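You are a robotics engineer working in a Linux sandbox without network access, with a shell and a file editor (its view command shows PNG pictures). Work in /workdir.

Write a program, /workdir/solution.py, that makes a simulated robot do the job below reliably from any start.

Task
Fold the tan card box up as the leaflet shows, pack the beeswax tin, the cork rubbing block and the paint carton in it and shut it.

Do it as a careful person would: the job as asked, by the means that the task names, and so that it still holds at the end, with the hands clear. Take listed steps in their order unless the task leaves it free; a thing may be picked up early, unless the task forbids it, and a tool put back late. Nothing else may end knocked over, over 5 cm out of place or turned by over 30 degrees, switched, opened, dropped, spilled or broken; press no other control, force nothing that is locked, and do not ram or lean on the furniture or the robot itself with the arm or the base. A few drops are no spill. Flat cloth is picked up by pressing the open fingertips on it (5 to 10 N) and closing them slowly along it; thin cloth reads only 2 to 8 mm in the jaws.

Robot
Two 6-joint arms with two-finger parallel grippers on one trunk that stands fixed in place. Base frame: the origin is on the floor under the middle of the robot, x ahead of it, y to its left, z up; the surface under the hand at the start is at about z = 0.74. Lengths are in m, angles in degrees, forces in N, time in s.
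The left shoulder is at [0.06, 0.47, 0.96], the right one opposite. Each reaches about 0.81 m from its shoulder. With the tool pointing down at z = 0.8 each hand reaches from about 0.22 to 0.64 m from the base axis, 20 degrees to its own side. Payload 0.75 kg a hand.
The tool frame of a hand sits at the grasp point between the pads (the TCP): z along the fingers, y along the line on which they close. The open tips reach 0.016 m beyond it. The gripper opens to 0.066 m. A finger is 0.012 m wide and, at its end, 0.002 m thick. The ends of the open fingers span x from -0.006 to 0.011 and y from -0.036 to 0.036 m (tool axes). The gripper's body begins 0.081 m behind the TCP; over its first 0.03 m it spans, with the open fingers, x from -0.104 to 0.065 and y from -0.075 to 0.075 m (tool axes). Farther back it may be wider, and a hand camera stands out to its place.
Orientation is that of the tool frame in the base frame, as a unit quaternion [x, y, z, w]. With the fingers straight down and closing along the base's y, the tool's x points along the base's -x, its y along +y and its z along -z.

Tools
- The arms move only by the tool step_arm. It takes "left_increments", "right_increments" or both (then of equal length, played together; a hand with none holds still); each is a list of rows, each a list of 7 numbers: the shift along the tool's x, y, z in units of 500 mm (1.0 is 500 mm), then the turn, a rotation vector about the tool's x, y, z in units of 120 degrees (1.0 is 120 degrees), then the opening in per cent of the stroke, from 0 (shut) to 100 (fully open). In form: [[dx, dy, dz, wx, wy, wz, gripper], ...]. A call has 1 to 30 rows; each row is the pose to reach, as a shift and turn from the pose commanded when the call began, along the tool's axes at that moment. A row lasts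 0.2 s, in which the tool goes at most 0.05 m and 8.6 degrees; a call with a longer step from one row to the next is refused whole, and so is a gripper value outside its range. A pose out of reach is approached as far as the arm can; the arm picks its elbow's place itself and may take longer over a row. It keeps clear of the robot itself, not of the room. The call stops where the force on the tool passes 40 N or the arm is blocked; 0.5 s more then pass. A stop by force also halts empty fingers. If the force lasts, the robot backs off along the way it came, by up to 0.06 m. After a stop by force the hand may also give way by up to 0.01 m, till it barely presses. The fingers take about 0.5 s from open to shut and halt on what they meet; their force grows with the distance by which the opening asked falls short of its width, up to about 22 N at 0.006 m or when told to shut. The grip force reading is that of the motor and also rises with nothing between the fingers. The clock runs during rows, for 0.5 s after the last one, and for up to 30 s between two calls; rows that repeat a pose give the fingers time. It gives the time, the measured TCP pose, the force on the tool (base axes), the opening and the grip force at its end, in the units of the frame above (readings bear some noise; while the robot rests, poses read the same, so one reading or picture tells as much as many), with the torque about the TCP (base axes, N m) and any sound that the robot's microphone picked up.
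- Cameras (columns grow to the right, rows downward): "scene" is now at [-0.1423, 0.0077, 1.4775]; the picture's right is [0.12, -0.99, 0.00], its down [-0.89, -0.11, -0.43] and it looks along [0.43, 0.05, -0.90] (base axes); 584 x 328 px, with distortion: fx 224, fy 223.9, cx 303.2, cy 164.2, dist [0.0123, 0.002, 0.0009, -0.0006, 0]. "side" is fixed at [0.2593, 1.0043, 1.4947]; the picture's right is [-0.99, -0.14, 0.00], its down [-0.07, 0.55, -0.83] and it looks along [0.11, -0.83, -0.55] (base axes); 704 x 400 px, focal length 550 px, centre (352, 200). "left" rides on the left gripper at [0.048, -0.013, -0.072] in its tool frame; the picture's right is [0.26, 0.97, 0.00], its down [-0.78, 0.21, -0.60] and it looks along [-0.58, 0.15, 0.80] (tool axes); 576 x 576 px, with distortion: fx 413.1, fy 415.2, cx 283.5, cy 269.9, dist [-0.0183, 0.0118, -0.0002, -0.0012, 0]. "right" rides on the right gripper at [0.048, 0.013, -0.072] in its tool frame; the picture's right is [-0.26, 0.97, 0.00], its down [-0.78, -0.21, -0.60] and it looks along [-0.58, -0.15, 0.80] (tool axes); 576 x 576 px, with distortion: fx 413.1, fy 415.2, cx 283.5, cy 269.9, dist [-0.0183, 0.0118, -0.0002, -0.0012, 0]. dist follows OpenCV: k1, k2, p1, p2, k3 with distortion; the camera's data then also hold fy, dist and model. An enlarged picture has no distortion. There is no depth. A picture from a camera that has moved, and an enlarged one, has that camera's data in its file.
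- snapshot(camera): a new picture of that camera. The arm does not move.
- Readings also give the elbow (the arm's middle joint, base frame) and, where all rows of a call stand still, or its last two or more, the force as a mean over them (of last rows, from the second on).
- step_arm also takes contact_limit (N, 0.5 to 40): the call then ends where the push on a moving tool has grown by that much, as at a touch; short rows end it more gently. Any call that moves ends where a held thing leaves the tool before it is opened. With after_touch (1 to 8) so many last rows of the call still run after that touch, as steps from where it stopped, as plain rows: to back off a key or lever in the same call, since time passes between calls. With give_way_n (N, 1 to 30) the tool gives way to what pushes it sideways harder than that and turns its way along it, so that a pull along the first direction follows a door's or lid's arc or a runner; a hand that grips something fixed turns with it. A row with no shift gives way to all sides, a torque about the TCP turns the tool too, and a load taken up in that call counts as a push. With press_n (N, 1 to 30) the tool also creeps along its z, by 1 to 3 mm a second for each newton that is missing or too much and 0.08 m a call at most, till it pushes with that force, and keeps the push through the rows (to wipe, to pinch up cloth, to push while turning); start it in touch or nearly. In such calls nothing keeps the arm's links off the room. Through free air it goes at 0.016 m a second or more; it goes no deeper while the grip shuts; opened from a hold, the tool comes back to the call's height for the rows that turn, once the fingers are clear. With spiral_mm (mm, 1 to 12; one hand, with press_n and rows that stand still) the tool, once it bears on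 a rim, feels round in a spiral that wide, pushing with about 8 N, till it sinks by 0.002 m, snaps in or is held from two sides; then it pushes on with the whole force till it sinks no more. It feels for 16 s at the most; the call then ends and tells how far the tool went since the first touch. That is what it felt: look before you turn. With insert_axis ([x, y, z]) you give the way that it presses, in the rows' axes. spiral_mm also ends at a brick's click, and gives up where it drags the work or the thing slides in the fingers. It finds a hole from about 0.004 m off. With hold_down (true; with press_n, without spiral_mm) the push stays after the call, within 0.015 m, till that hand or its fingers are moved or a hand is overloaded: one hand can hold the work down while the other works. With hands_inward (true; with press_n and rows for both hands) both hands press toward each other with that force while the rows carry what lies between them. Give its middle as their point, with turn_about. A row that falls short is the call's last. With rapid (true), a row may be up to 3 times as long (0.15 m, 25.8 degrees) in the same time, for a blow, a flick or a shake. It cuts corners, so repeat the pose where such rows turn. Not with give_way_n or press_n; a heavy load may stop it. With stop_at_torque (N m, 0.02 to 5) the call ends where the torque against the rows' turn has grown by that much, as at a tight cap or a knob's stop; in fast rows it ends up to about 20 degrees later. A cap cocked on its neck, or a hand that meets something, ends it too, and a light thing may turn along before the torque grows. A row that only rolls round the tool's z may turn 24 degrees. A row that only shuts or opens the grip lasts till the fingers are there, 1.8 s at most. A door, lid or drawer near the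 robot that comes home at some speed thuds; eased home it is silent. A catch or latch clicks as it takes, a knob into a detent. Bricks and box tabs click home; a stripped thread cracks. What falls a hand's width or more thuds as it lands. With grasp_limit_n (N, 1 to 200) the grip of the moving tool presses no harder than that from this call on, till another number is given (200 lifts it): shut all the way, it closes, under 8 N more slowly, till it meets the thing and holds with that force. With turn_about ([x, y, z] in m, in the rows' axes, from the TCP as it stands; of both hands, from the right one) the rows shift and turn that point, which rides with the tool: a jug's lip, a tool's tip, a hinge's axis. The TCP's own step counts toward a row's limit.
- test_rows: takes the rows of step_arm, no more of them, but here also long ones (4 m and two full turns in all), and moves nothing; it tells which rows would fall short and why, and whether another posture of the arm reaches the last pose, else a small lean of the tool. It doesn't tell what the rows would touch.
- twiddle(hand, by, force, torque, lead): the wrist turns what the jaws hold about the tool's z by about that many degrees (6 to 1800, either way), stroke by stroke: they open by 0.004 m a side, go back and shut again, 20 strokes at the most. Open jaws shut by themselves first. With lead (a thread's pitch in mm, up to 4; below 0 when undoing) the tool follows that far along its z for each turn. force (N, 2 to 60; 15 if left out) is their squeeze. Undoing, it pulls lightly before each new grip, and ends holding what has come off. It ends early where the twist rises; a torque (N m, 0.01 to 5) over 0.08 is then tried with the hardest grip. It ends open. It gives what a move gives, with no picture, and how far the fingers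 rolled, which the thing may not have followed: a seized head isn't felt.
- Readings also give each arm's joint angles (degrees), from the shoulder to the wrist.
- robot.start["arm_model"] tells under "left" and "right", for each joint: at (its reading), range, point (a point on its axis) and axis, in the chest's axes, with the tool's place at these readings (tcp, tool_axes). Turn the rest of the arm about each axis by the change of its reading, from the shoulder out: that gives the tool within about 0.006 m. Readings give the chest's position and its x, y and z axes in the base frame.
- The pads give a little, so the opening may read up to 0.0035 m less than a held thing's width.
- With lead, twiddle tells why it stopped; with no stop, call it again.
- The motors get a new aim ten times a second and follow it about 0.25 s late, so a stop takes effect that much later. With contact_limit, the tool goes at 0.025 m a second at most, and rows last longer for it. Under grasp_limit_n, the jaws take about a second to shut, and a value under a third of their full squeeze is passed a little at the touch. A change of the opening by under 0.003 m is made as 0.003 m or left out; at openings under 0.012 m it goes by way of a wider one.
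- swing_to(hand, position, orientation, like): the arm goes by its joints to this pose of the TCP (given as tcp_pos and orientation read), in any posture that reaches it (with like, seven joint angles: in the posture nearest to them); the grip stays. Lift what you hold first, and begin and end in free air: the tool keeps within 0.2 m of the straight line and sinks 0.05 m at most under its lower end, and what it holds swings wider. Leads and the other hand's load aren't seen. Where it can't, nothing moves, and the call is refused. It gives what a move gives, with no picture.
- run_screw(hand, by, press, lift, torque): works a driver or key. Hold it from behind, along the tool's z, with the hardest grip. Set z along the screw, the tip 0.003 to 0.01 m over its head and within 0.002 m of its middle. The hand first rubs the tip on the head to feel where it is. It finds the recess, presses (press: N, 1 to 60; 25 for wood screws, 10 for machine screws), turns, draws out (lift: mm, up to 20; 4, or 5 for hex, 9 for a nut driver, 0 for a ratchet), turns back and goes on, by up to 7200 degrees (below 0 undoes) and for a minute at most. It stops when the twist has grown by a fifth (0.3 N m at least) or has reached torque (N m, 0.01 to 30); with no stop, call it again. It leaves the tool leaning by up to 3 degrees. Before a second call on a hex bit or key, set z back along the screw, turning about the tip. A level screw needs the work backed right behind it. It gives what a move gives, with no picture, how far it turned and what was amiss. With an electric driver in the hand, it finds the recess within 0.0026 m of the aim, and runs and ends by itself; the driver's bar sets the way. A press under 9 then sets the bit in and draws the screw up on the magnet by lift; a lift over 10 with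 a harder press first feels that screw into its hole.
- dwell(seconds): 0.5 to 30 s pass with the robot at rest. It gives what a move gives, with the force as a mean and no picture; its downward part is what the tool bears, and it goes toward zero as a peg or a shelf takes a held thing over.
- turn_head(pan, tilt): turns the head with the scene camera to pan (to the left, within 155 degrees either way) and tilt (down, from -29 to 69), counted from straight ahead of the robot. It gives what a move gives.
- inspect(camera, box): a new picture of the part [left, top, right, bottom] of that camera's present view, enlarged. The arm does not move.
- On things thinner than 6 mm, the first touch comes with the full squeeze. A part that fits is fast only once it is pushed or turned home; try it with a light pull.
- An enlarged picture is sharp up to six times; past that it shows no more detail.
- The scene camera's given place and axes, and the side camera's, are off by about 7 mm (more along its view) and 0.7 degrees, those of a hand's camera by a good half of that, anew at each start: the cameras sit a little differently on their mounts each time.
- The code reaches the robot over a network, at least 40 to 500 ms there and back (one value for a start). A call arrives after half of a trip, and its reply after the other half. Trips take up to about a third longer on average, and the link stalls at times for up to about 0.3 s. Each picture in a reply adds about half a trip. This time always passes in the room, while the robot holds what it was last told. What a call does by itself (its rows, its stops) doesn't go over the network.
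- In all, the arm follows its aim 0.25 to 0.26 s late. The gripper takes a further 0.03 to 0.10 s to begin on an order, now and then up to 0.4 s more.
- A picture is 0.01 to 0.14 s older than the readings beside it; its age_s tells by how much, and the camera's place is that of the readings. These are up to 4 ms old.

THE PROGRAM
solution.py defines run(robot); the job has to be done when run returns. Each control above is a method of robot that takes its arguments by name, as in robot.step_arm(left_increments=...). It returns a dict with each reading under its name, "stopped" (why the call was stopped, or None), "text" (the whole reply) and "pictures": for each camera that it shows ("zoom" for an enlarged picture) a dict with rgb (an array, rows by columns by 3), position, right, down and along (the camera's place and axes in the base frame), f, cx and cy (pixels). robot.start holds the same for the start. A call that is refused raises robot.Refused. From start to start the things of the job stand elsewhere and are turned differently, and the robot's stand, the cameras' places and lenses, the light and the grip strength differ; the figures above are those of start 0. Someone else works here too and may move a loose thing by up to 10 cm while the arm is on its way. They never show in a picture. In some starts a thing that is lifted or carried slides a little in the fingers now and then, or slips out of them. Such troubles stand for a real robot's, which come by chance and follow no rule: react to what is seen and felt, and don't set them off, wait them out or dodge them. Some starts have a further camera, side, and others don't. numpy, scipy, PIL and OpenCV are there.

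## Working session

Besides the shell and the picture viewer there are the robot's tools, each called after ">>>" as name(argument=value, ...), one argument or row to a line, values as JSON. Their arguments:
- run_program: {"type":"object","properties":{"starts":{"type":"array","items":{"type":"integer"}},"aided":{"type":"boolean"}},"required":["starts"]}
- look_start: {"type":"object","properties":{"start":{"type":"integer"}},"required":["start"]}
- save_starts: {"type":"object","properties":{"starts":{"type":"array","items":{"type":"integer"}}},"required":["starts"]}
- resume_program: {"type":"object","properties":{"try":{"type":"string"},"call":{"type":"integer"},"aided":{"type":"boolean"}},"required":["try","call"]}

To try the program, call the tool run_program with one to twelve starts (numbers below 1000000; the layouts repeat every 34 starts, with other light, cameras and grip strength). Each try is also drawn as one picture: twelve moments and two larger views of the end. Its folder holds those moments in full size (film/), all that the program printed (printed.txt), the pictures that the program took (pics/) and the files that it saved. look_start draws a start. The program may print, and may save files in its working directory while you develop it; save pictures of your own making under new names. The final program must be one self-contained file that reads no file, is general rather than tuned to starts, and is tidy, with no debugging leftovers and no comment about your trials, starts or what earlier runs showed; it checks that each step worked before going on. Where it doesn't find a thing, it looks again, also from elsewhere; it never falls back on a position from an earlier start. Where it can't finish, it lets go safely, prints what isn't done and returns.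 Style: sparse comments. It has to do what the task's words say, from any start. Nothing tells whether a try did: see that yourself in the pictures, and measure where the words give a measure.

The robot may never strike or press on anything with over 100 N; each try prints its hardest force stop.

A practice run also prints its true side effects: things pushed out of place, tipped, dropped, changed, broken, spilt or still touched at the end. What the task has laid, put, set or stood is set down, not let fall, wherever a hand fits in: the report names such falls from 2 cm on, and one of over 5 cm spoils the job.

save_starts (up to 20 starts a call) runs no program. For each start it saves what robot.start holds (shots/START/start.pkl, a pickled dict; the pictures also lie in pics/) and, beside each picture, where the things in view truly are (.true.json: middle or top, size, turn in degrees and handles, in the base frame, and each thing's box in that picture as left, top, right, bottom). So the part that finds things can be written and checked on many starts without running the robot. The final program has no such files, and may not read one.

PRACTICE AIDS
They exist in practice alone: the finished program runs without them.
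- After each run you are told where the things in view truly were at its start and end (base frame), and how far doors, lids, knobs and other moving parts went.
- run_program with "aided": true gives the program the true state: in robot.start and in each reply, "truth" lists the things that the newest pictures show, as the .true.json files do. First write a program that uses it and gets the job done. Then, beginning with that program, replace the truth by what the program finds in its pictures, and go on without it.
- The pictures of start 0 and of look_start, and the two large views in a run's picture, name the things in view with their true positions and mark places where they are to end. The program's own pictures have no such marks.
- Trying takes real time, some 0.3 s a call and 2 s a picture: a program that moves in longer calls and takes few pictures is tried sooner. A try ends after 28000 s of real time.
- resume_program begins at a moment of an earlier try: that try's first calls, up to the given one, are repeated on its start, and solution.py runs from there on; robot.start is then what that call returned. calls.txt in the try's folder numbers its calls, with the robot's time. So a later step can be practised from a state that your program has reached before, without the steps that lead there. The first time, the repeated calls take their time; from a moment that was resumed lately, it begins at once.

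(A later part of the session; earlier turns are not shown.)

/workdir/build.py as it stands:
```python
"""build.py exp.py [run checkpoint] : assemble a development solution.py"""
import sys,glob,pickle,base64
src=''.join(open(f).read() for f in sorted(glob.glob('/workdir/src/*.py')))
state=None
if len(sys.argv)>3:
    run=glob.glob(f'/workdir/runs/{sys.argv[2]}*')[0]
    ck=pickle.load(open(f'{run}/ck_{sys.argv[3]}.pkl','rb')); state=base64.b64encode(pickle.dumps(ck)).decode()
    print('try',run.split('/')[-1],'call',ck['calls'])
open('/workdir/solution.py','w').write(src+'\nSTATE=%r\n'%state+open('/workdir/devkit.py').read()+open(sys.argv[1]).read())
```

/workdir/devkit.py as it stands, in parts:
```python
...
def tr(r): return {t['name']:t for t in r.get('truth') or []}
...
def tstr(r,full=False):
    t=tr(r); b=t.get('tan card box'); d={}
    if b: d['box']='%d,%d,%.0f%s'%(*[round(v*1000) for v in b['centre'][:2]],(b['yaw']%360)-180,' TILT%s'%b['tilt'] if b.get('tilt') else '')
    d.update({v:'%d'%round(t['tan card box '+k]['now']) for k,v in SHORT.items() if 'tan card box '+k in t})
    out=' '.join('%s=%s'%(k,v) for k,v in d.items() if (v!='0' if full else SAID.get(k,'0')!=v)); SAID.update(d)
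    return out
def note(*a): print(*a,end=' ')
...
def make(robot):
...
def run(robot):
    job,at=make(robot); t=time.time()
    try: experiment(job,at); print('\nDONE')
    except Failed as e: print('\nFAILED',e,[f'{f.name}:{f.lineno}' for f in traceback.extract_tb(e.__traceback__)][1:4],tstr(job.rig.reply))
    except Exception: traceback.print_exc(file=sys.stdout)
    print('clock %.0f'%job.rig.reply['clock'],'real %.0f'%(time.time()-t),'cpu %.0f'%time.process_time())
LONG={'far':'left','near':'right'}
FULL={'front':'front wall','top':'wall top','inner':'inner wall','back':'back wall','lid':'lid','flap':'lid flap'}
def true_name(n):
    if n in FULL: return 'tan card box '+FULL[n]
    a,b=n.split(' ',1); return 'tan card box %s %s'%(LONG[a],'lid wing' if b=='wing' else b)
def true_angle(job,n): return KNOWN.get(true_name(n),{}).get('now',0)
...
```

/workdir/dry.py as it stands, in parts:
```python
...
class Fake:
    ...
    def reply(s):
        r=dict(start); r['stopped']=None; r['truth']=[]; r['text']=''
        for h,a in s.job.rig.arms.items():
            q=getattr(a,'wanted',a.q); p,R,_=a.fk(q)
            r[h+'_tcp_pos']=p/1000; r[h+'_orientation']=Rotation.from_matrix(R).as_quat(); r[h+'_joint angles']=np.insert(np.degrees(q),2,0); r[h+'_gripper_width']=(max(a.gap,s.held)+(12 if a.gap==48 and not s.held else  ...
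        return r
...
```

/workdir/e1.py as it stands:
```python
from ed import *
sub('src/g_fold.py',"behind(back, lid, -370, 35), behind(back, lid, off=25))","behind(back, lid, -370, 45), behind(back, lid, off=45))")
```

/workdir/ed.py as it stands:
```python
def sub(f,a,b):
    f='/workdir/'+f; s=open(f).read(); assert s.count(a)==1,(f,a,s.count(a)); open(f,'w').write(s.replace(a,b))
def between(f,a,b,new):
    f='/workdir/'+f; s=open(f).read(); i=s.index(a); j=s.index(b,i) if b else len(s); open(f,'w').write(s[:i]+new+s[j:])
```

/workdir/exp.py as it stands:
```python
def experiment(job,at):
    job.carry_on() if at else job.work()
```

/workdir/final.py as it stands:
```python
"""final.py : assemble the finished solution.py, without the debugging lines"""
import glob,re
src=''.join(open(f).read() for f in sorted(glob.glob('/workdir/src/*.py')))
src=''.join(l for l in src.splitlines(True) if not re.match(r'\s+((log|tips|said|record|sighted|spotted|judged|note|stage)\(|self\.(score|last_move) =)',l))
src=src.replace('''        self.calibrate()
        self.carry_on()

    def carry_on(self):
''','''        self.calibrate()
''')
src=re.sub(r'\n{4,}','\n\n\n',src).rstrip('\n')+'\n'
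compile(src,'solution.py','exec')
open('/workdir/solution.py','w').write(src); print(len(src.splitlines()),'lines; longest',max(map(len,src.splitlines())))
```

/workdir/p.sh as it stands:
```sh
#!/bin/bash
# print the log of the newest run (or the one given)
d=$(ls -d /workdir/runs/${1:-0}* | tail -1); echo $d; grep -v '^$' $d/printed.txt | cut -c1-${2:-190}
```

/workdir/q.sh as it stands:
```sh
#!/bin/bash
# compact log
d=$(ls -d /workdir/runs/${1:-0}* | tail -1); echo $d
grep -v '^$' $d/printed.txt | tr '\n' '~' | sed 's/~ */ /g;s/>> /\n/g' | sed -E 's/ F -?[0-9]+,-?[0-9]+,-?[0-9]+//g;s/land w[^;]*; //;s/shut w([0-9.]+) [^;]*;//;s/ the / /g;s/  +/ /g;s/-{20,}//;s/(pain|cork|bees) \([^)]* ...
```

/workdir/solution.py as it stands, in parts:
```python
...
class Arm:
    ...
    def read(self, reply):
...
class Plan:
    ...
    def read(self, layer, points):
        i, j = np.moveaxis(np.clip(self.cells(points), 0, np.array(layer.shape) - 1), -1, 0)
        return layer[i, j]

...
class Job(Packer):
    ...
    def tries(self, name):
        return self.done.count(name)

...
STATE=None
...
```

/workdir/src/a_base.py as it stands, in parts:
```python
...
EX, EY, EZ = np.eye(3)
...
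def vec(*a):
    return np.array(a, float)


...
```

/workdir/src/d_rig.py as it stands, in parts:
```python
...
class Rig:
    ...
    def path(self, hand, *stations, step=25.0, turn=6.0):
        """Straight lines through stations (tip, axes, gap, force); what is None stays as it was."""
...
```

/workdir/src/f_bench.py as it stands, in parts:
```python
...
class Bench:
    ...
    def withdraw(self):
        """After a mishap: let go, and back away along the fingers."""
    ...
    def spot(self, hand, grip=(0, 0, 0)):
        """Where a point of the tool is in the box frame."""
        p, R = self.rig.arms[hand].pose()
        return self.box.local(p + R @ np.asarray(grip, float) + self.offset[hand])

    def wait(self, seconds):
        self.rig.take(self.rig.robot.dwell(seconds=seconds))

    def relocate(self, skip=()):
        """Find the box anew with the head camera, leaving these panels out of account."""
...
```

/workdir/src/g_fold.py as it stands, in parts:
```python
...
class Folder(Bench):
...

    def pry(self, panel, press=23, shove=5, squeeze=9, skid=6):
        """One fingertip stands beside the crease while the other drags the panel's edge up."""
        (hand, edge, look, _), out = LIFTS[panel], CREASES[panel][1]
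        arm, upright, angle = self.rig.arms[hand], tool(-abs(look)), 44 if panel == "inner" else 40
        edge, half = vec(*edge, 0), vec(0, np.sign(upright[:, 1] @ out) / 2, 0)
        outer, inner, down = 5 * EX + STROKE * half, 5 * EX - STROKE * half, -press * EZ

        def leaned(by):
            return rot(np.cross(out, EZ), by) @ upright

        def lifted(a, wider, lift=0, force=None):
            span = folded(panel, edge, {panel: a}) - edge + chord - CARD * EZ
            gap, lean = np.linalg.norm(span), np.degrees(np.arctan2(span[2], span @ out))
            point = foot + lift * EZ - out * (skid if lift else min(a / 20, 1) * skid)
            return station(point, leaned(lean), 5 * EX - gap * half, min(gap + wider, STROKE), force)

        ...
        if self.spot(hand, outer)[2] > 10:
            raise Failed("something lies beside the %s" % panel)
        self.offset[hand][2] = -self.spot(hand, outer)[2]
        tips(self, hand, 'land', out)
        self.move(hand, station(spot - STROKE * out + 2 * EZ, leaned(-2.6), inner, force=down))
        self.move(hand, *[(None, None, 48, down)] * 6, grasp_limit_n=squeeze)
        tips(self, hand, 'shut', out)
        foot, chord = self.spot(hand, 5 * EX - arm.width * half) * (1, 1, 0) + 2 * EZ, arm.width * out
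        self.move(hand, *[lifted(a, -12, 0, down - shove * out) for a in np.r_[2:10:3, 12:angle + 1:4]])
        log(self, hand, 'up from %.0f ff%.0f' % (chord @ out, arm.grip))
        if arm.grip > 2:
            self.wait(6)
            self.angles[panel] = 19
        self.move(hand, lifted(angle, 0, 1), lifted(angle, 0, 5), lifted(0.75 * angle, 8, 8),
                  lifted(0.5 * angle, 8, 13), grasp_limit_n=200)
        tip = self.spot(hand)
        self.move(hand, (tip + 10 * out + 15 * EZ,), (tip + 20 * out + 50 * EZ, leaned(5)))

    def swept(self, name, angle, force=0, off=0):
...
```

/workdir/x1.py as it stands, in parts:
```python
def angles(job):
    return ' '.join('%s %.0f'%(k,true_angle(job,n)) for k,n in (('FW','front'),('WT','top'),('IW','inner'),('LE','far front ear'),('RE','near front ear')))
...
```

View /workdir/runs/101_start1051/film.png

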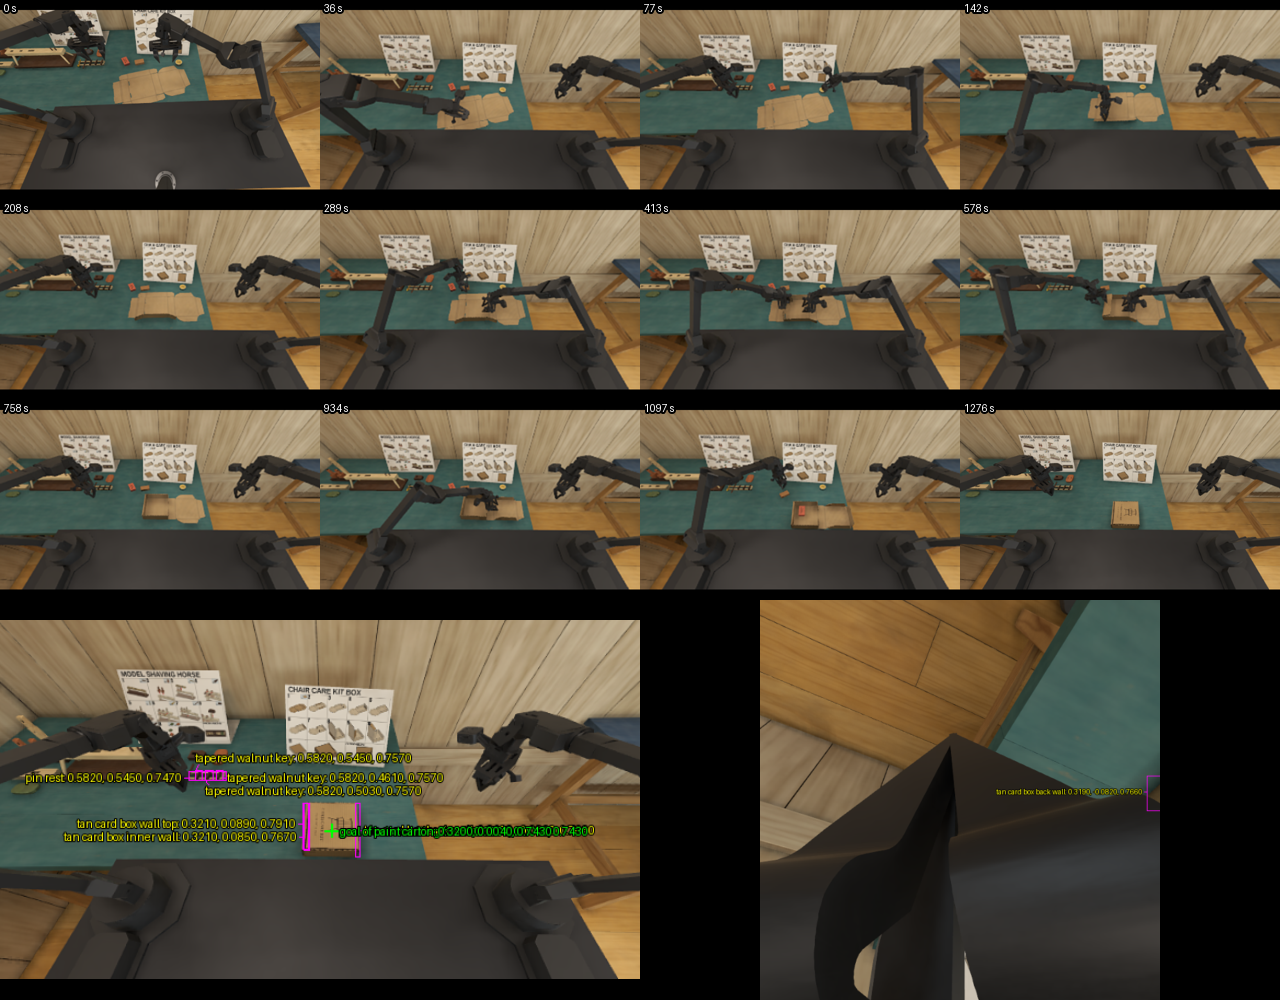

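```bash
cd /workdir && for r in runs/101_* runs/092_* runs/090_*; do grep -v '^$' $r/printed.txt | tr '\n' '~' | sed 's/~ */ /g;s/>> /\n/g' | grep '^lifting the near side' | sed -E 's/lifting the near side //;s/Trouble.*limit at 40 N/STOP/;s/\(swing[^)]*\)//g;s/ +/ /g;s/\(the readings//' | sed "s#^#${r:14} #" | cut -c1-235; done
```

```text
1025 sight 148 [ 0.2 -0.9 0.2] land w65.9 g0 in 77.6,5.2 out 143.3,0.0 Fz17; shut w61.4 g9 in 77.9,3.2 out 139.3,0.3 Fz17; up from 61 ff0 m 4,-1,-1 w47 F -11,3,17 box=395,41,-4 STOP  = (400,37,-3.5) near side 2(0) box=399,38,-4 #86 
1025 sight 157 [-0.3 -3.7 -0.8] land w65.8 g1 in 77.8,5.3 out 143.4,0.0 Fz16; shut w61.1 g9 in 78.5,3.0 out 139.6,0.1 Fz20; up from 61 ff0 m 5,0,-1 w47 F -11,4,18 box=405,37,-5 STOP  = (411,34,-4.7) near side 2(0) box=410,35,-5 #101 
1025 sight 151 [-0.1 -3.1 -0.8] land w65.9 g0 in 78.1,5.2 out 143.8,0.0 Fz15; shut w60.5 g8 in 79.4,2.9 out 139.8,0.0 Fz20; up from 60 ff0 m 3,-1,-1 w46 F -11,5,21 box=400,44,-2 = (405,43,-1.7) near side 2(0) box=404,44,-2 #128 
1025 sight 161 [-0.4 -1.6 -0.7] land w65.9 g2 in 77.7,5.1 out 143.4,0.0 Fz20; shut w61.3 g9 in 78.4,2.9 out 139.7,-0.0 Fz22; up from 61 ff6 m 1,-1,1 w57 F -16,7,24 box=399,46,-1 RS=38 = (403,44,-0.9) near side 18(18) box=402,45,-1 #158
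1030 sight 159 [ 1.4 -0. 0.9] land w66.0 g0 in 78.6,5.0 out 144.4,0.0 Fz12; shut w59.9 g7 in 81.2,2.4 out 141.0,-0.1 Fz20; up from 60 ff0 m 3,1,-3 w44 F -10,4,17 box=393,64,1 = (390,63,1.1) near side 4(0) box=396,63,1 #82 
1030 sight 156 [ 0.1 -2. 1.1] land w65.9 g0 in 77.3,5.2 out 142.9,0.0 Fz11; shut w61.0 g8 in 80.5,2.3 out 141.5,-0.4 Fz20; up from 61 ff0 m 4,1,-2 w47 F -10,3,16 box=400,63,1 RS=11 = (397,63,0.9) near side 14(11) box=402,63,1 #94 
1041 sight 151 [1. 0.2 1.6] land w66.0 g0 in 78.3,5.0 out 144.1,0.0 Fz16; shut w61.2 g8 in 79.5,2.9 out 140.7,0.2 Fz19; up from 61 ff0 m 4,0,-2 w46 F -11,4,17 box=389,67,-2 = (396,65,-1.9) near side 0(0) box=391,66,-2 #109 
1041 sight 154 [0.8 0.1 1.2] land w66.0 g0 in 77.4,5.3 out 143.2,0.0 Fz18; shut w62.0 g8 in 80.1,2.5 out 142.0,-0.2 Fz19; up from 62 ff6 m 1,0,0 w58 F -16,7,21 box=396,65,-2 RS=38 = (405,62,-2.7) near side 18(18) box=400,63,-3 #122 
1051 sight 140 [1.1 0. 0.3] land w66.0 g0 in 78.3,5.1 out 144.1,0.0 Fz13; shut w61.0 g8 in 79.4,2.6 out 140.4,-0.1 Fz21; up from 61 ff10 m 0,-1,1 w57 F -15,7,24 box=395,76,2 RS=39 = (399,74,2.1) near side 20(18) box=400,75,2 #75 
1022 sight 170 [ 1.1 -1.3 0.3] land w65.6 g1 in 78.2,5.2 out 143.6,0.0 Fz17; shut w60.5 g9 in 79.1,2.8 out 139.6,0.2 Fz20; up from 60 ff0 m 2,0,-1 w47 F -12,6,19 box=400,36,-1 RS=1 = (400,32,-0.7) near side 4(1) box=403,35,-1 #73 
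1022 sight 166 [ 0.4 -5. -0.1] land w66.0 g0 in 78.4,4.7 out 144.2,0.0 Fz17; shut w60.5 g8 in 78.9,2.7 out 139.3,-0.1 Fz19; up from 60 ff7 m -1,-1,1 w57 F -19,10,23 box=407,34,-1 RS=40 = (408,31,-1.4) near side 20(20) box=412,33,-2 #87
1028 sight 139 [-2.1 -2. -2.3] land w65.5 g0 in 77.3,5.4 out 142.5,0.0 Fz9; shut w61.6 g8 in 78.9,3.0 out 140.5,-0.1 Fz19; up from 62 ff6 m 1,-2,1 w58 F -17,6,24 box=399,60,-3 RS=38 = (404,60,-3.3) near side 18(18) box=402,59,-3 #103 
1033 sight 142 [ 0. -0.2 -0.9] land w66.0 g0 in 78.3,4.8 out 144.2,0.0 Fz14; shut w62.0 g9 in 79.6,2.5 out 141.5,-0.1 Fz24; up from 62 ff0 m 3,0,-2 w46 F -9,4,16 box=401,71,1 = (396,68,0.7) near side 4(0) box=405,70,1 #86 
1033 sight 155 [-0.1 0.3 0.7] land w66.0 g0 in 77.1,5.3 out 142.9,0.0 Fz18; shut w60.6 g8 in 81.0,2.5 out 141.6,-0.1 Fz17; up from 61 ff0 m 3,0,-2 w46 F -12,6,19 box=408,69,0 = (404,66,0.0) near side 2(0) box=413,68,0 #99 
1033 sight 152 [ 0.2 0.1 -0.4] land w66.0 g0 in 79.3,4.5 out 145.1,0.0 Fz16; shut w60.8 g8 in 80.0,2.3 out 140.7,-0.2 Fz22; up from 61 ff0 m 5,-1,-3 w44 F -8,2,16 box=408,69,0 RS=1 = (403,66,-0.4) near side 6(2) box=412,68,-1 #127 
1033 sight 154 [-0.5 -1.3 0.1] land w66.0 g0 in 77.9,4.6 out 143.8,0.0 Fz13; shut w62.0 g6 in 79.0,2.5 out 141.0,-0.2 Fz24; up from 62 ff7 m 1,0,0 w58 F -17,8,23 box=409,69,-1 RS=39 = (405,65,-0.7) near side 20(18) box=413,67,-1 #155 
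1048 sight 147 [ 1.4 -0.3 -0.2] land w66.0 g1 in 77.8,5.4 out 143.5,0.0 Fz15; shut w62.4 g7 in 81.0,2.5 out 143.3,-0.2 Fz24; up from 62 ff0 m 5,1,-3 w46 F -8,3,16 box=394,39,-4 RS=5 RBE=1 = (398,39,-4.3) near side 8(5) box=398,38,-4 #1
1048 sight 157 [ 0.8 -0.5 1.4] land w66.0 g0 in 78.6,5.0 out 144.4,0.0 Fz14; shut w61.7 g7 in 81.5,2.6 out 143.1,-0.1 Fz25; up from 62 ff6 m 1,0,0 w56 F -15,8,22 box=401,37,-5 RS=42 = (404,37,-4.3) near side 24(21) box=404,36,-4 #128 c
1021 sight 145 [-0.1 -0.4 -0.8] land w66.0 g0 in 77.2,5.2 out 143.0,0.0 Fz15; shut w59.9 g7 in 81.9,2.6 out 141.7,-0.0 Fz20; up from 60 ff0 m 4,0,-2 w45 F -11,3,16 box=395,49,2 RS=4 = (398,45,0.9) near side 8(4) box=399,48,1 #75 
1021 sight 143 [-0.2 -3.8 -0.9] land w66.0 g0 in 77.5,5.0 out 143.3,0.0 Fz17; shut w58.6 g8 in 81.3,2.8 out 139.9,0.3 Fz20; up from 59 ff6 m -1,-1,1 w55 F -17,7,22 box=402,47,1 RS=43 = (406,43,0.1) near side 24(21) box=407,46,0 #88 
1023 sight 172 [ 0.1 -0.9 -0. ] land w66.0 g0 in 78.0,5.1 out 143.8,0.0 Fz17; shut w61.2 g7 in 79.8,2.8 out 140.9,0.1 Fz20; up from 61 ff0 m 2,0,-2 w47 F -11,5,19 box=392,44,-3 RS=2 = (399,39,-2.8) near side 4(2) box=395,43,-3 #89 
1023 sight 166 [-0.7 -2.4 -0.2] land w66.0 g0 in 78.3,5.1 out 144.1,0.0 Fz15; shut w61.4 g6 in 79.9,2.9 out 141.3,0.1 Fz22; up from 61 ff8 m -2,-1,1 w58 F -17,7,24 box=397,43,-3 RS=42 = (405,38,-3.3) near side 22(20) box=401,42,-3 #104
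1024 sight 146 [ 1.3 1.5 -0.9] land w65.7 g0 in 78.3,5.3 out 143.7,0.0 Fz14; shut w61.5 g9 in 81.2,2.1 out 142.7,-0.2 Fz20; up from 62 ff0 m 3,0,-2 w47 F -9,4,16 box=391,46,0 = (398,42,-0.3) near side 2(0) box=394,46,0 #83 
1024 sight 136 [ 0.7 1.4 -0. ] land w65.9 g0 in 76.4,5.5 out 142.1,0.0 Fz18; shut w56.9 g6 in 85.2,2.2 out 142.0,-0.2 Fz21; up from 57 ff6 m 1,-1,0 w54 F -17,11,23 box=400,44,0 RS=39 = (408,39,-0.5) near side 20(18) box=404,43,0 #98 
```

```bash
cd /workdir && cat > /tmp/e.py <<'EOF'
import sys; sys.path.insert(0,'/workdir')
from ed import *
f='src/g_fold.py'
sub(f,'''        if arm.grip > 2:
            self.wait(6)
            self.angles[panel] = 19
        self.move(hand, lifted(angle, 0, 1), lifted(angle, 0, 5), lifted(0.75 * angle, 8, 8),
                  lifted(0.5 * angle, 8, 13), grasp_limit_n=200)
        tip = self.spot(hand)
        self.move(hand, (tip + 10 * out + 15 * EZ,), (tip + 20 * out + 50 * EZ, leaned(5)))
''','''        if arm.grip > 2:
            self.wait(6)
            self.angles[panel] = 19
            self.move(hand, lifted(angle, 0, 1), lifted(angle, 0, 5), lifted(0.75 * angle, 8, 8),
                      lifted(0.5 * angle, 8, 13), grasp_limit_n=200)
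        tip = self.spot(hand)
        self.move(hand, (tip + 10 * out + 15 * EZ,), (tip + 20 * out + 50 * EZ, leaned(5)), grasp_limit_n=200)
''')
EOF
python3 /tmp/e.py; cat > x2.py <<'EOF'
class Enough(Exception): pass
def experiment(job,at):
    move=job.move; a=job.rig.arms['left']
    def m(hand,*st,**k):
        if len(st)!=11: return move(hand,*st,**k)
        for part in (st[:2],st[2:4]):
            move(hand,*part,**k); r=job.rig.reply
            print('\n   RS %.1f'%true_angle(job,'near side'),'w%.1f g%.0f'%(a.width,a.grip),'in',job.spot(hand,(5,a.width/2,0))[[0,2]],'out',job.spot(hand,(5,-a.width/2,0))[[0,2]],'F',np.round(r['left_contact_force']),'x',tr(r)['tan card box']['centre'][0],end='')
        tip=job.spot(hand); move(hand,(tip,None,66),(tip,),(tip+vec(-5,0,20),),(tip+vec(-5,0,68),),grasp_limit_n=200); raise Enough
    job.move=m
    for kw in [{}]*3+[dict(squeeze=14)]*3+[dict(shove=0,skid=0,squeeze=14)]*2:
        print('\n>>',kw,end=' ')
        try: job.pry('near side',**kw)
        except Enough: pass
        except Failed as e: print(e); job.withdraw()
        job.doubts=[]; job.relocate()
EOF
python3 build.py x2.py 101_start1025 72
```

```text
try 101_start1025 call 72
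```

>>> resume_program(
  try="101_start1025",
  call=72,
  aided=true,
)

```text
start 1025: the program ran to its end; ended at 257 s after 103 calls; force stops 0; side effects: none; picture: runs/102_start1025/film.png
truly, at the start (base frame, m): tan card box middle [0.342, -0.011, 0.741], turned 174.0 degrees; beeswax tin middle [0.539, -0.107, 0.75], turned 155.0 degrees; tan card box inside top [0.341, -0.013, 0.743], turned 174.0 degrees; cork rubbing block middle [0.564, 0.086, 0.75], turned -3.0 degrees; paint carton middle [0.62, 0.201, 0.75], turned -118.0 degrees; tan card box left back ear middle [0.445, -0.134, 0.741], turned to 0.0 degrees (shut 90.0, open 0.0); tan card box back wall middle [0.329, -0.122, 0.741], turned to -0.0 degrees (shut 90.0, open 0.0); tan card box left lid wing middle [0.422, -0.242, 0.741], turned to 0.0 degrees (shut 90.0, open 0.0); tan card box lid middle [0.317, -0.227, 0.741], turned to 0.0 degrees (shut 90.0, open 0.0); tan card box left side middle [0.457, -0.024, 0.741], turned to 0.0 degrees (shut 90.0, open 0.0); tan card box right back ear middle [0.214, -0.108, 0.741], turned to 0.0 degrees (shut 90.0, open 0.0); tan card box right lid wing middle [0.212, -0.218, 0.741], turned to 0.0 degrees (shut 90.0, open 0.0); tan card box lid flap middle [0.306, -0.328, 0.741], turned to 0.0 degrees (shut 90.0, open 0.0); tan card box right side middle [0.226, 0.002, 0.741], turned to 0.0 degrees (shut 90.0, open 0.0); tan card box right front ear middle [0.239, 0.114, 0.741], turned to -0.0 degrees (shut 90.0, open 0.0); tan card box front wall middle [0.354, 0.1, 0.741], turned to -0.0 degrees (shut 90.0, open 0.0)
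truly, at the end (base frame, m): tan card box middle [0.422, 0.033, 0.742], turned 174.0 degrees; beeswax tin middle [0.565, -0.121, 0.75], turned 154.0 degrees; tan card box inside top [0.422, 0.031, 0.743], turned 174.0 degrees; cork rubbing block middle [0.604, 0.08, 0.75], turned -6.0 degrees; paint carton middle [0.62, 0.201, 0.75], turned -118.0 degrees; tan card box right front ear middle [0.319, 0.157, 0.742], turned to 0.1 degrees (shut 90.0, open 0.0); tan card box right side middle [0.307, 0.045, 0.742], turned to 0.0 degrees (shut 90.0, open 0.0); tan card box front wall middle [0.434, 0.143, 0.742], turned to 0.1 degrees (shut 90.0, open 0.0); tan card box wall top middle [0.437, 0.171, 0.742], turned to 0.7 degrees (shut 90.0, open 0.0); tan card box inner wall middle [0.44, 0.198, 0.742], turned to -0.0 degrees (shut 90.0, open 0.0); tan card box right back ear middle [0.295, -0.065, 0.742], turned to 0.2 degrees (shut 90.0, open 0.0); tan card box back wall middle [0.411, -0.078, 0.742], turned to -0.0 degrees (shut 90.0, open 0.0); tan card box left front ear middle [0.549, 0.132, 0.742], turned to 0.2 degrees (shut 90.0, open 0.0); tan card box left side middle [0.538, 0.021, 0.742], turned to 0.1 degrees (shut 90.0, open 0.0); tan card box lid flap middle [0.389, -0.284, 0.742], turned to 0.1 degrees (shut 90.0, open 0.0); tan card box right lid wing middle [0.294, -0.176, 0.742], turned to 0.2 degrees (shut 90.0, open 0.0)
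truly, parts that move: tan card box left back ear turns from 90 (shut) to 0 (open) degrees: 0 at the start, 0 to 0.2 on the way, 0.1 at the end; tan card box back wall turns from 90 (shut) to 0 (open) degrees: -0 at the start, -0.2 to -0 on the way, -0 at the end; tan card box left lid wing turns from 90 (shut) to 0 (open) degrees: 0 at the start, 0 to 0.1 on the way, 0.1 at the end; tan card box lid turns from 90 (shut) to 0 (open) degrees: 0 at the start, 0 to 0.1 on the way, 0.1 at the end; tan card box left side turns from 90 (shut) to 0 (open) degrees: 0 at the start, 0 to 0.1 on the way, 0.1 at the end; tan card box right back ear turns from 90 (shut) to 0 (open) degrees: 0 at the start, 0 to 0.2 on the way, 0.2 at the end; tan card box right lid wing turns from 90 (shut) to 0 (open) degrees: 0 at the start, 0 to 0.3 on the way, 0.2 at the end; tan card box lid flap turns from 90 (shut) to 0 (open) degrees: 0 at the start, 0 to 0.1 on the way, 0.1 at the end

>> {} sight 147 [ 0.2 -1.  -0.1] land w65.9 g0 in 77.4,5.3 out 143.1,0.0 Fz17; shut w61.4 g9 in 78.1,2.9 out 139.5,0.1 Fz18; 
   RS 4.7 w61.3 g8 in [-78.   3.] out [-139.3    4.1] F [-11.   6.  19.] x 0.389
   RS 10.6 w60.5 g7 in [-74.8   3.2] out [-134.9    9.8] F [-12.   8.  18.] x 0.392
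>> {} sight 141 [ 0.4 -7.5  0.6] land w65.9 g0 in 77.5,5.4 out 143.1,0.0 Fz18; shut w61.1 g8 in 78.6,3.0 out 139.7,0.1 Fz19; 
   RS 4.5 w61.1 g9 in [-78.    3.3] out [-139.1    4.1] F [-10.   3.  17.] x 0.395
   RS 11.6 w60.6 g8 in [-77.6   3.3] out [-137.8   10. ] F [-12.   5.  19.] x 0.395
>> {} sight 156 [ 0.4 -3.1 -1.1] land w65.9 g1 in 77.6,4.8 out 143.3,0.0 Fz14; shut w61.1 g9 in 78.4,2.8 out 139.5,-0.0 Fz21; 
   RS 4.3 w61.0 g9 in [-77.9   3.1] out [-138.9    3.8] F [-11.   5.  18.] x 0.397
   RS 11.0 w60.6 g7 in [-76.2   3. ] out [-136.4    9.5] F [-12.   7.  20.] x 0.398
>> {'squeeze': 14} sight 140 [ 0.  -6.3 -0.6] land w65.8 g1 in 77.4,5.2 out 143.0,0.0 Fz14; shut w60.2 g12 in 79.9,3.1 out 140.0,0.2 Fz19; 
   RS 4.5 w60.0 g11 in [-79.9   2.9] out [-139.9    3.7] F [-12.   8.  20.] x 0.401
   RS 11.2 w59.0 g12 in [-77.5   3.4] out [-136.1   10. ] F [-13.   7.  20.] x 0.403
>> {'squeeze': 14} sight 123 [ 0.  -8.7  0.6] land w65.9 g0 in 77.2,5.2 out 142.9,0.0 Fz16; shut w61.9 g13 in 78.9,3.2 out 140.8,0.3 Fz24; 
   RS 4.5 w61.8 g12 in [-78.7   3.2] out [-140.5    4. ] F [-13.   8.  21.] x 0.406
   RS 9.3 w53.0 g13 in [-81.7   3.5] out [-134.3    9.5] F [-12.   5.  22.] x 0.411
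>> {'squeeze': 14} sight 139 [ 0.3 -0.4 -0.1] land w65.9 g1 in 78.0,5.1 out 143.7,0.0 Fz17; shut w60.5 g12 in 79.5,3.1 out 139.9,0.3 Fz20; 
   RS 4.3 w60.2 g12 in [-79.4   3.1] out [-139.6    3.9] F [-12.   6.  21.] x 0.417
   RS 11.6 w59.8 g13 in [-77.4   3.4] out [-136.8   10.3] F [-13.   6.  19.] x 0.418
>> {'shove': 0, 'skid': 0, 'squeeze': 14} sight 143 [ 0.3 -7.3  0.5] land w65.9 g0 in 78.1,5.2 out 143.8,0.0 Fz16; shut w60.5 g12 in 80.3,2.8 out 140.7,-0.1 Fz22; 
   RS 4.7 w60.3 g12 in [-80.2   3. ] out [-140.5    4. ] F [-7.  6. 21.] x 0.42
   RS 11.6 w59.8 g13 in [-80.3   3.1] out [-139.7    9.9] F [-7.  6. 20.] x 0.42
>> {'shove': 0, 'skid': 0, 'squeeze': 14} sight 158 [ 0.3 -4.3 -0.9] land w65.9 g0 in 77.2,5.1 out 142.9,0.0 Fz19; shut w61.4 g12 in 78.7,2.9 out 140.1,0.0 Fz21; 
   RS 4.7 w61.4 g12 in [-79.2   2.9] out [-140.6    4. ] F [-6.  6. 19.] x 0.421
   RS 11.7 w61.0 g12 in [-78.9   3.3] out [-139.5   10.1] F [-7.  7. 20.] x 0.421
DONE
clock 257 real 208 cpu 2
```

```bash
cd /workdir && cat > x2.py <<'EOF'
class Enough(Exception): pass
def tips(*a): pass
def sighted(*a): pass
def experiment(job,at):
    move=job.move; a=job.rig.arms['left']
    def m(hand,*st,**k):
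        if len(st)!=11: return move(hand,*st,**k)
        note('w%.1f'%a.width)
        move(hand,*st[:4],**k); r=job.rig.reply
        print('RS %.1f'%true_angle(job,'near side'),'w%.1f g%.0f'%(a.width,a.grip),'in',job.spot(hand,(5,a.width/2,0))[[0,2]],'out',job.spot(hand,(5,-a.width/2,0))[[0,2]],'F',np.round(r['left_contact_force']),'x',tr(r)['tan card box']['centre'][0])
        tip=job.spot(hand); move(hand,(tip,None,66),(tip,),(tip+vec(-5,0,20),),(tip+vec(-5,0,68),),grasp_limit_n=200); raise Enough
    job.move=m
    for kw in [{},dict(press=28),dict(press=28,shove=2,skid=2)]*4:
        note('>>',kw)
        try: job.pry('near side',**kw)
        except Enough: pass
        except Failed as e: print(e); job.withdraw()
        job.doubts=[]; job.relocate()
EOF
python3 build.py x2.py 101_start1025 72
```

```text
try 101_start1025 call 72
```

>>> resume_program(
  try="101_start1025",
  call=72,
  aided=true,
)

```text
start 1025: the program ran to its end; ended at 300 s after 129 calls; force stops 0; side effects: none; picture: runs/103_start1025/film.png
truly, at the start (base frame, m): tan card box middle [0.342, -0.011, 0.741], turned 174.0 degrees; beeswax tin middle [0.539, -0.107, 0.75], turned 155.0 degrees; tan card box inside top [0.341, -0.013, 0.743], turned 174.0 degrees; cork rubbing block middle [0.564, 0.086, 0.75], turned -3.0 degrees; paint carton middle [0.62, 0.201, 0.75], turned -118.0 degrees; tan card box left back ear middle [0.445, -0.134, 0.741], turned to 0.0 degrees (shut 90.0, open 0.0); tan card box back wall middle [0.329, -0.122, 0.741], turned to -0.0 degrees (shut 90.0, open 0.0); tan card box left lid wing middle [0.422, -0.242, 0.741], turned to 0.0 degrees (shut 90.0, open 0.0); tan card box lid middle [0.317, -0.227, 0.741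], turned to 0.0 degrees (shut 90.0, open 0.0); tan card box left side middle [0.457, -0.024, 0.741], turned to 0.0 degrees (shut 90.0, open 0.0); tan card box right back ear middle [0.214, -0.108, 0.741], turned to 0.0 degrees (shut 90.0, open 0.0); tan card box right lid wing middle [0.212, -0.218, 0.741], turned to 0.0 degrees (shut 90.0, open 0.0); tan card box lid flap middle [0.306, -0.328, 0.741], turned to 0.0 degrees (shut 90.0, open 0.0); tan card box right side middle [0.226, 0.002, 0.741], turned to 0.0 degrees (shut 90.0, open 0.0); tan card box right front ear middle [0.239, 0.114, 0.741], turned to -0.0 degrees (shut 90.0, open 0.0); tan card box front wall middle [0.354, 0.1, 0.741], turned to -0.0 degrees (shut 90.0, open 0.0)
truly, at the end (base frame, m): tan card box middle [0.415, 0.036, 0.742], turned 174.0 degrees; beeswax tin middle [0.563, -0.12, 0.75], turned 152.0 degrees; tan card box inside top [0.415, 0.034, 0.743], turned 174.0 degrees; cork rubbing block middle [0.602, 0.08, 0.75], turned -6.0 degrees; paint carton middle [0.62, 0.201, 0.75], turned -118.0 degrees; tan card box right front ear middle [0.31, 0.159, 0.742], turned to 0.1 degrees (shut 90.0, open 0.0); tan card box right side middle [0.299, 0.047, 0.742], turned to 0.0 degrees (shut 90.0, open 0.0); tan card box front wall middle [0.425, 0.147, 0.742], turned to 0.1 degrees (shut 90.0, open 0.0); tan card box wall top middle [0.428, 0.174, 0.742], turned to 0.7 degrees (shut 90.0, open 0.0); tan card box inner wall middle [0.431, 0.202, 0.742], turned to -0.0 degrees (shut 90.0, open 0.0); tan card box right back ear middle [0.289, -0.063, 0.742], turned to 0.2 degrees (shut 90.0, open 0.0); tan card box back wall middle [0.404, -0.075, 0.742], turned to -0.0 degrees (shut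 90.0, open 0.0); tan card box left side middle [0.53, 0.025, 0.742], turned to 0.2 degrees (shut 90.0, open 0.0); tan card box lid flap middle [0.384, -0.282, 0.742], turned to 0.1 degrees (shut 90.0, open 0.0); tan card box right lid wing middle [0.288, -0.174, 0.742], turned to 0.3 degrees (shut 90.0, open 0.0); tan card box left back ear middle [0.52, -0.086, 0.742], turned to 0.3 degrees (shut 90.0, open 0.0)
truly, parts that move: tan card box left back ear turns from 90 (shut) to 0 (open) degrees: 0 at the start, 0 to 0.3 on the way, 0.3 at the end; tan card box back wall turns from 90 (shut) to 0 (open) degrees: -0 at the start, -0.2 to -0 on the way, -0 at the end; tan card box left lid wing turns from 90 (shut) to 0 (open) degrees: 0 at the start, 0 to 0 on the way, 0 at the end; tan card box lid turns from 90 (shut) to 0 (open) degrees: 0 at the start, 0 to 0.1 on the way, 0.1 at the end; tan card box left side turns from 90 (shut) to 0 (open) degrees: 0 at the start, 0 to 0.2 on the way, 0.2 at the end; tan card box right back ear turns from 90 (shut) to 0 (open) degrees: 0 at the start, 0 to 0.2 on the way, 0.2 at the end; tan card box right lid wing turns from 90 (shut) to 0 (open) degrees: 0 at the start, 0 to 0.3 on the way, 0.3 at the end; tan card box lid flap turns from 90 (shut) to 0 (open) degrees: 0 at the start, 0 to 0.1 on the way, 0.1 at the end
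>> {} w61.1 RS 10.9 w60.5 g7 in [-76.1   3.1] out [-136.3    9.5] F [-13.   6.  19.] x 0.391
>> {'press': 28} w61.1 RS 11.8 w60.5 g8 in [-78.5   3.3] out [-138.6   10.1] F [-13.   6.  22.] x 0.394
>> {'press': 28, 'shove': 2, 'skid': 2} w61.4 RS 11.8 w61.0 g8 in [-77.9   3.2] out [-138.6   10. ] F [-11.   8.  26.] x 0.395
>> {} w61.0 RS 11.6 w60.5 g8 in [-77.7   3.3] out [-137.8   10.1] F [-12.   7.  20.] x 0.397
>> {'press': 28} w61.4 RS 11.8 w61.0 g8 in [-76.3   3.1] out [-136.9   10.1] F [-16.  11.  28.] x 0.4
>> {'press': 28, 'shove': 2, 'skid': 2} w61.8 RS 11.7 w61.3 g7 in [-78.    3.1] out [-139.     9.9] F [-11.   8.  23.] x 0.402
>> {} w60.6 RS 11.4 w59.8 g8 in [-76.5   3.3] out [-135.9   10.3] F [-13.   7.  20.] x 0.405
>> {'press': 28} w62.1 RS 11.7 w61.4 g6 in [-76.3   3. ] out [-137.3    9.8] F [-15.   8.  27.] x 0.408
>> {'press': 28, 'shove': 2, 'skid': 2} w60.0 RS 11.8 w59.5 g7 in [-79.3   3.2] out [-138.4   10.2] F [-8.  6. 22.] x 0.41
>> {} w61.3 RS 12.0 w60.6 g9 in [-77.7   3.3] out [-137.9   10.5] F [-14.   8.  20.] x 0.411
>> {'press': 28} w61.3 RS 11.4 w60.8 g8 in [-77.3   3.2] out [-137.7   10.1] F [-14.   8.  24.] x 0.412
>> {'press': 28, 'shove': 2, 'skid': 2} w61.0 RS 11.5 w60.5 g8 in [-78.4   3.3] out [-138.5   10. ] F [-8.  6. 22.] x 0.414

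DONE
clock 299 real 261 cpu 3
```

```bash
cd /workdir && cat > x2.py <<'EOF'
def sighted(*a): pass
def experiment(job,at):
    job.pry('near side',press=27,squeeze=12); print(tstr(job.rig.reply))
EOF
python3 build.py x2.py 101_start1025 72
```

```text
try 101_start1025 call 72
```

>>> resume_program(
  try="101_start1025",
  call=72,
  aided=true,
)

```text
start 1025: the program ran to its end; ended at 155 s after 14 calls; force stops 0; side effects: none; picture: runs/104_start1025/film.png
truly, at the start (base frame, m): tan card box middle [0.342, -0.011, 0.741], turned 174.0 degrees; beeswax tin middle [0.539, -0.107, 0.75], turned 155.0 degrees; tan card box inside top [0.341, -0.013, 0.743], turned 174.0 degrees; cork rubbing block middle [0.564, 0.086, 0.75], turned -3.0 degrees; paint carton middle [0.62, 0.201, 0.75], turned -118.0 degrees; tan card box left back ear middle [0.445, -0.134, 0.741], turned to 0.0 degrees (shut 90.0, open 0.0); tan card box back wall middle [0.329, -0.122, 0.741], turned to -0.0 degrees (shut 90.0, open 0.0); tan card box left lid wing middle [0.422, -0.242, 0.741], turned to 0.0 degrees (shut 90.0, open 0.0); tan card box lid middle [0.317, -0.227, 0.741], turned to 0.0 degrees (shut 90.0, open 0.0); tan card box left side middle [0.457, -0.024, 0.741], turned to 0.0 degrees (shut 90.0, open 0.0); tan card box right back ear middle [0.214, -0.108, 0.741], turned to 0.0 degrees (shut 90.0, open 0.0); tan card box right lid wing middle [0.212, -0.218, 0.741], turned to 0.0 degrees (shut 90.0, open 0.0); tan card box lid flap middle [0.306, -0.328, 0.741], turned to 0.0 degrees (shut 90.0, open 0.0); tan card box right side middle [0.226, 0.002, 0.741], turned to 0.0 degrees (shut 90.0, open 0.0); tan card box right front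 ear middle [0.239, 0.114, 0.741], turned to -0.0 degrees (shut 90.0, open 0.0); tan card box front wall middle [0.354, 0.1, 0.741], turned to -0.0 degrees (shut 90.0, open 0.0)
truly, at the end (base frame, m): tan card box middle [0.398, 0.04, 0.742], turned 176.0 degrees; beeswax tin middle [0.563, -0.12, 0.75], turned 152.0 degrees; tan card box inside top [0.398, 0.038, 0.743], turned 176.0 degrees; cork rubbing block middle [0.602, 0.08, 0.75], turned -6.0 degrees; paint carton middle [0.62, 0.201, 0.75], turned -118.0 degrees; tan card box right front ear middle [0.292, 0.16, 0.749], turned to 0.1 degrees (shut 90.0, open 0.0); tan card box right side middle [0.283, 0.048, 0.749], turned to 18.0 degrees (shut 90.0, open 0.0); tan card box front wall middle [0.406, 0.151, 0.742], turned to 0.2 degrees (shut 90.0, open 0.0); tan card box wall top middle [0.408, 0.179, 0.742], turned to 0.7 degrees (shut 90.0, open 0.0); tan card box inner wall middle [0.41, 0.206, 0.742], turned to -0.0 degrees (shut 90.0, open 0.0); tan card box right back ear middle [0.276, -0.062, 0.749], turned to 0.0 degrees (shut 90.0, open 0.0); tan card box back wall middle [0.39, -0.071, 0.741], turned to -0.0 degrees (shut 90.0, open 0.0); tan card box left front ear middle [0.522, 0.144, 0.742], turned to 0.2 degrees (shut 90.0, open 0.0); tan card box left side middle [0.514, 0.032, 0.742], turned to 0.1 degrees (shut 90.0, open 0.0); tan card box lid flap middle [0.375, -0.278, 0.742], turned to 0.1 degrees (shut 90.0, open 0.0); tan card box right lid wing middle [0.276, -0.172, 0.742], turned to 0.3 degrees (shut 90.0, open 0.0)
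truly, parts that move: tan card box left back ear turns from 90 (shut) to 0 (open) degrees: 0 at the start, 0 to 0 on the way, 0 at the end; tan card box back wall turns from 90 (shut) to 0 (open) degrees: -0 at the start, -0.2 to -0 on the way, -0 at the end; tan card box left lid wing turns from 90 (shut) to 0 (open) degrees: 0 at the start, 0 to 0 on the way, 0 at the end; tan card box lid turns from 90 (shut) to 0 (open) degrees: 0 at the start, 0 to 0.1 on the way, 0.1 at the end; tan card box left side turns from 90 (shut) to 0 (open) degrees: 0 at the start, 0 to 0.1 on the way, 0.1 at the end; tan card box right back ear turns from 90 (shut) to 0 (open) degrees: 0 at the start, 0 to 0 on the way, 0 at the end; tan card box right lid wing turns from 90 (shut) to 0 (open) degrees: 0 at the start, 0 to 0.3 on the way, 0.3 at the end; tan card box lid flap turns from 90 (shut) to 0 (open) degrees: 0 at the start, 0 to 0.1 on the way, 0.1 at the end
land w65.9 g0 in 78.0,5.2 out 143.6,0.0 Fz14; shut w61.6 g10 in 78.3,2.9 out 139.8,0.1 Fz21; 
  up from 62 ff10 m 0,-1,1 w58 F -17,7,26 box=394,41,-4 RS=38 WT=1 box=398,40,-4 RS=18

DONE
clock 155 real 41 cpu 1
```

```bash
cd /workdir && cat > /tmp/e.py <<'EOF'
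import sys; sys.path.insert(0,'/workdir')
from ed import *
f='src/g_fold.py'
sub(f,'def pry(self, panel, press=23, shove=5, squeeze=9, skid=6):','def pry(self, panel):')
sub(f,'''        edge, half = vec(*edge, 0), vec(0, np.sign(upright[:, 1] @ out) / 2, 0)
''','''        press, squeeze = (27, 12) if panel == "near side" else (23, 9)
        edge, half = vec(*edge, 0), vec(0, np.sign(upright[:, 1] @ out) / 2, 0)
''')
sub(f,'out * (skid if lift else min(a / 20, 1) * skid)','6 * out * (1 if lift else min(a / 20, 1))')
sub(f,'down - shove * out','down - 5 * out')
sub('devkit.py','''    job,at=make(robot); t=time.time()
    try: experiment(job,at); print('\\nDONE')
''','''    job,at=make(robot); t=time.time(); out=sys.stdout
    if STATE is None: sys.stdout=open('log.txt','w',buffering=1)
    try: experiment(job,at); print('\\nDONE')
''')
sub('devkit.py','''    print('clock %.0f'%job.rig.reply['clock'],'real %.0f'%(time.time()-t),'cpu %.0f'%time.process_time())
''','''    print('clock %.0f'%job.rig.reply['clock'],'real %.0f'%(time.time()-t),'cpu %.0f'%time.process_time())
    if STATE is None:
        sys.stdout.close(); sys.stdout=out; s=open('log.txt').read()
        print('\\n'.join(l[:130] for l in re.findall(r'Trouble.*|FAILED.*|DONE|\\w*Error.*',s))); print({n:job.tries(n) for n in job.done if job.tries(n)>1},tstr(job.rig.robot.last,True))
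''')
EOF
python3 /tmp/e.py; sed -i 's#\$d/printed.txt#$(ls $d/log.txt $d/printed.txt 2>/dev/null | head -1)#' p.sh q.sh; python3 final.py; awk 'length>120' solution.py
```

```text
1685 lines; longest 128
            score, near = plan.match([item.solid], [item.top], near, yaws[:1] if item.round else yaws, like * shown, -like)
            rig.play({hand: rig.path(hand, (np.maximum(tip, (-np.inf, -np.inf, TABLE + 130)),), rests[hand], step=40, turn=8)
        choices = {"left": (110, 60, 12, -40)[2 * (front > 5):], "right": (-250, -200, -162, -110, -60)[2 * (flap > 5):]}
        item.place = self.survey.find_item(view, item, *np.clip([middle.o[:2] - reach, middle.o[:2] + reach], *ITEM_AREA))
        solids += [item.place.world(item.solid + CARD * EZ) for item in self.items if item.place and item is not without]
        return [item for item in self.items if item.place and self.plan.read(zone, item.place.world(item.outline)).any()]
        for x, y, look in sorted([(*item.slot, 0), *spots], key=lambda s: np.hypot(*np.subtract(s[:2], item.slot)) + abs(s[2])):
```

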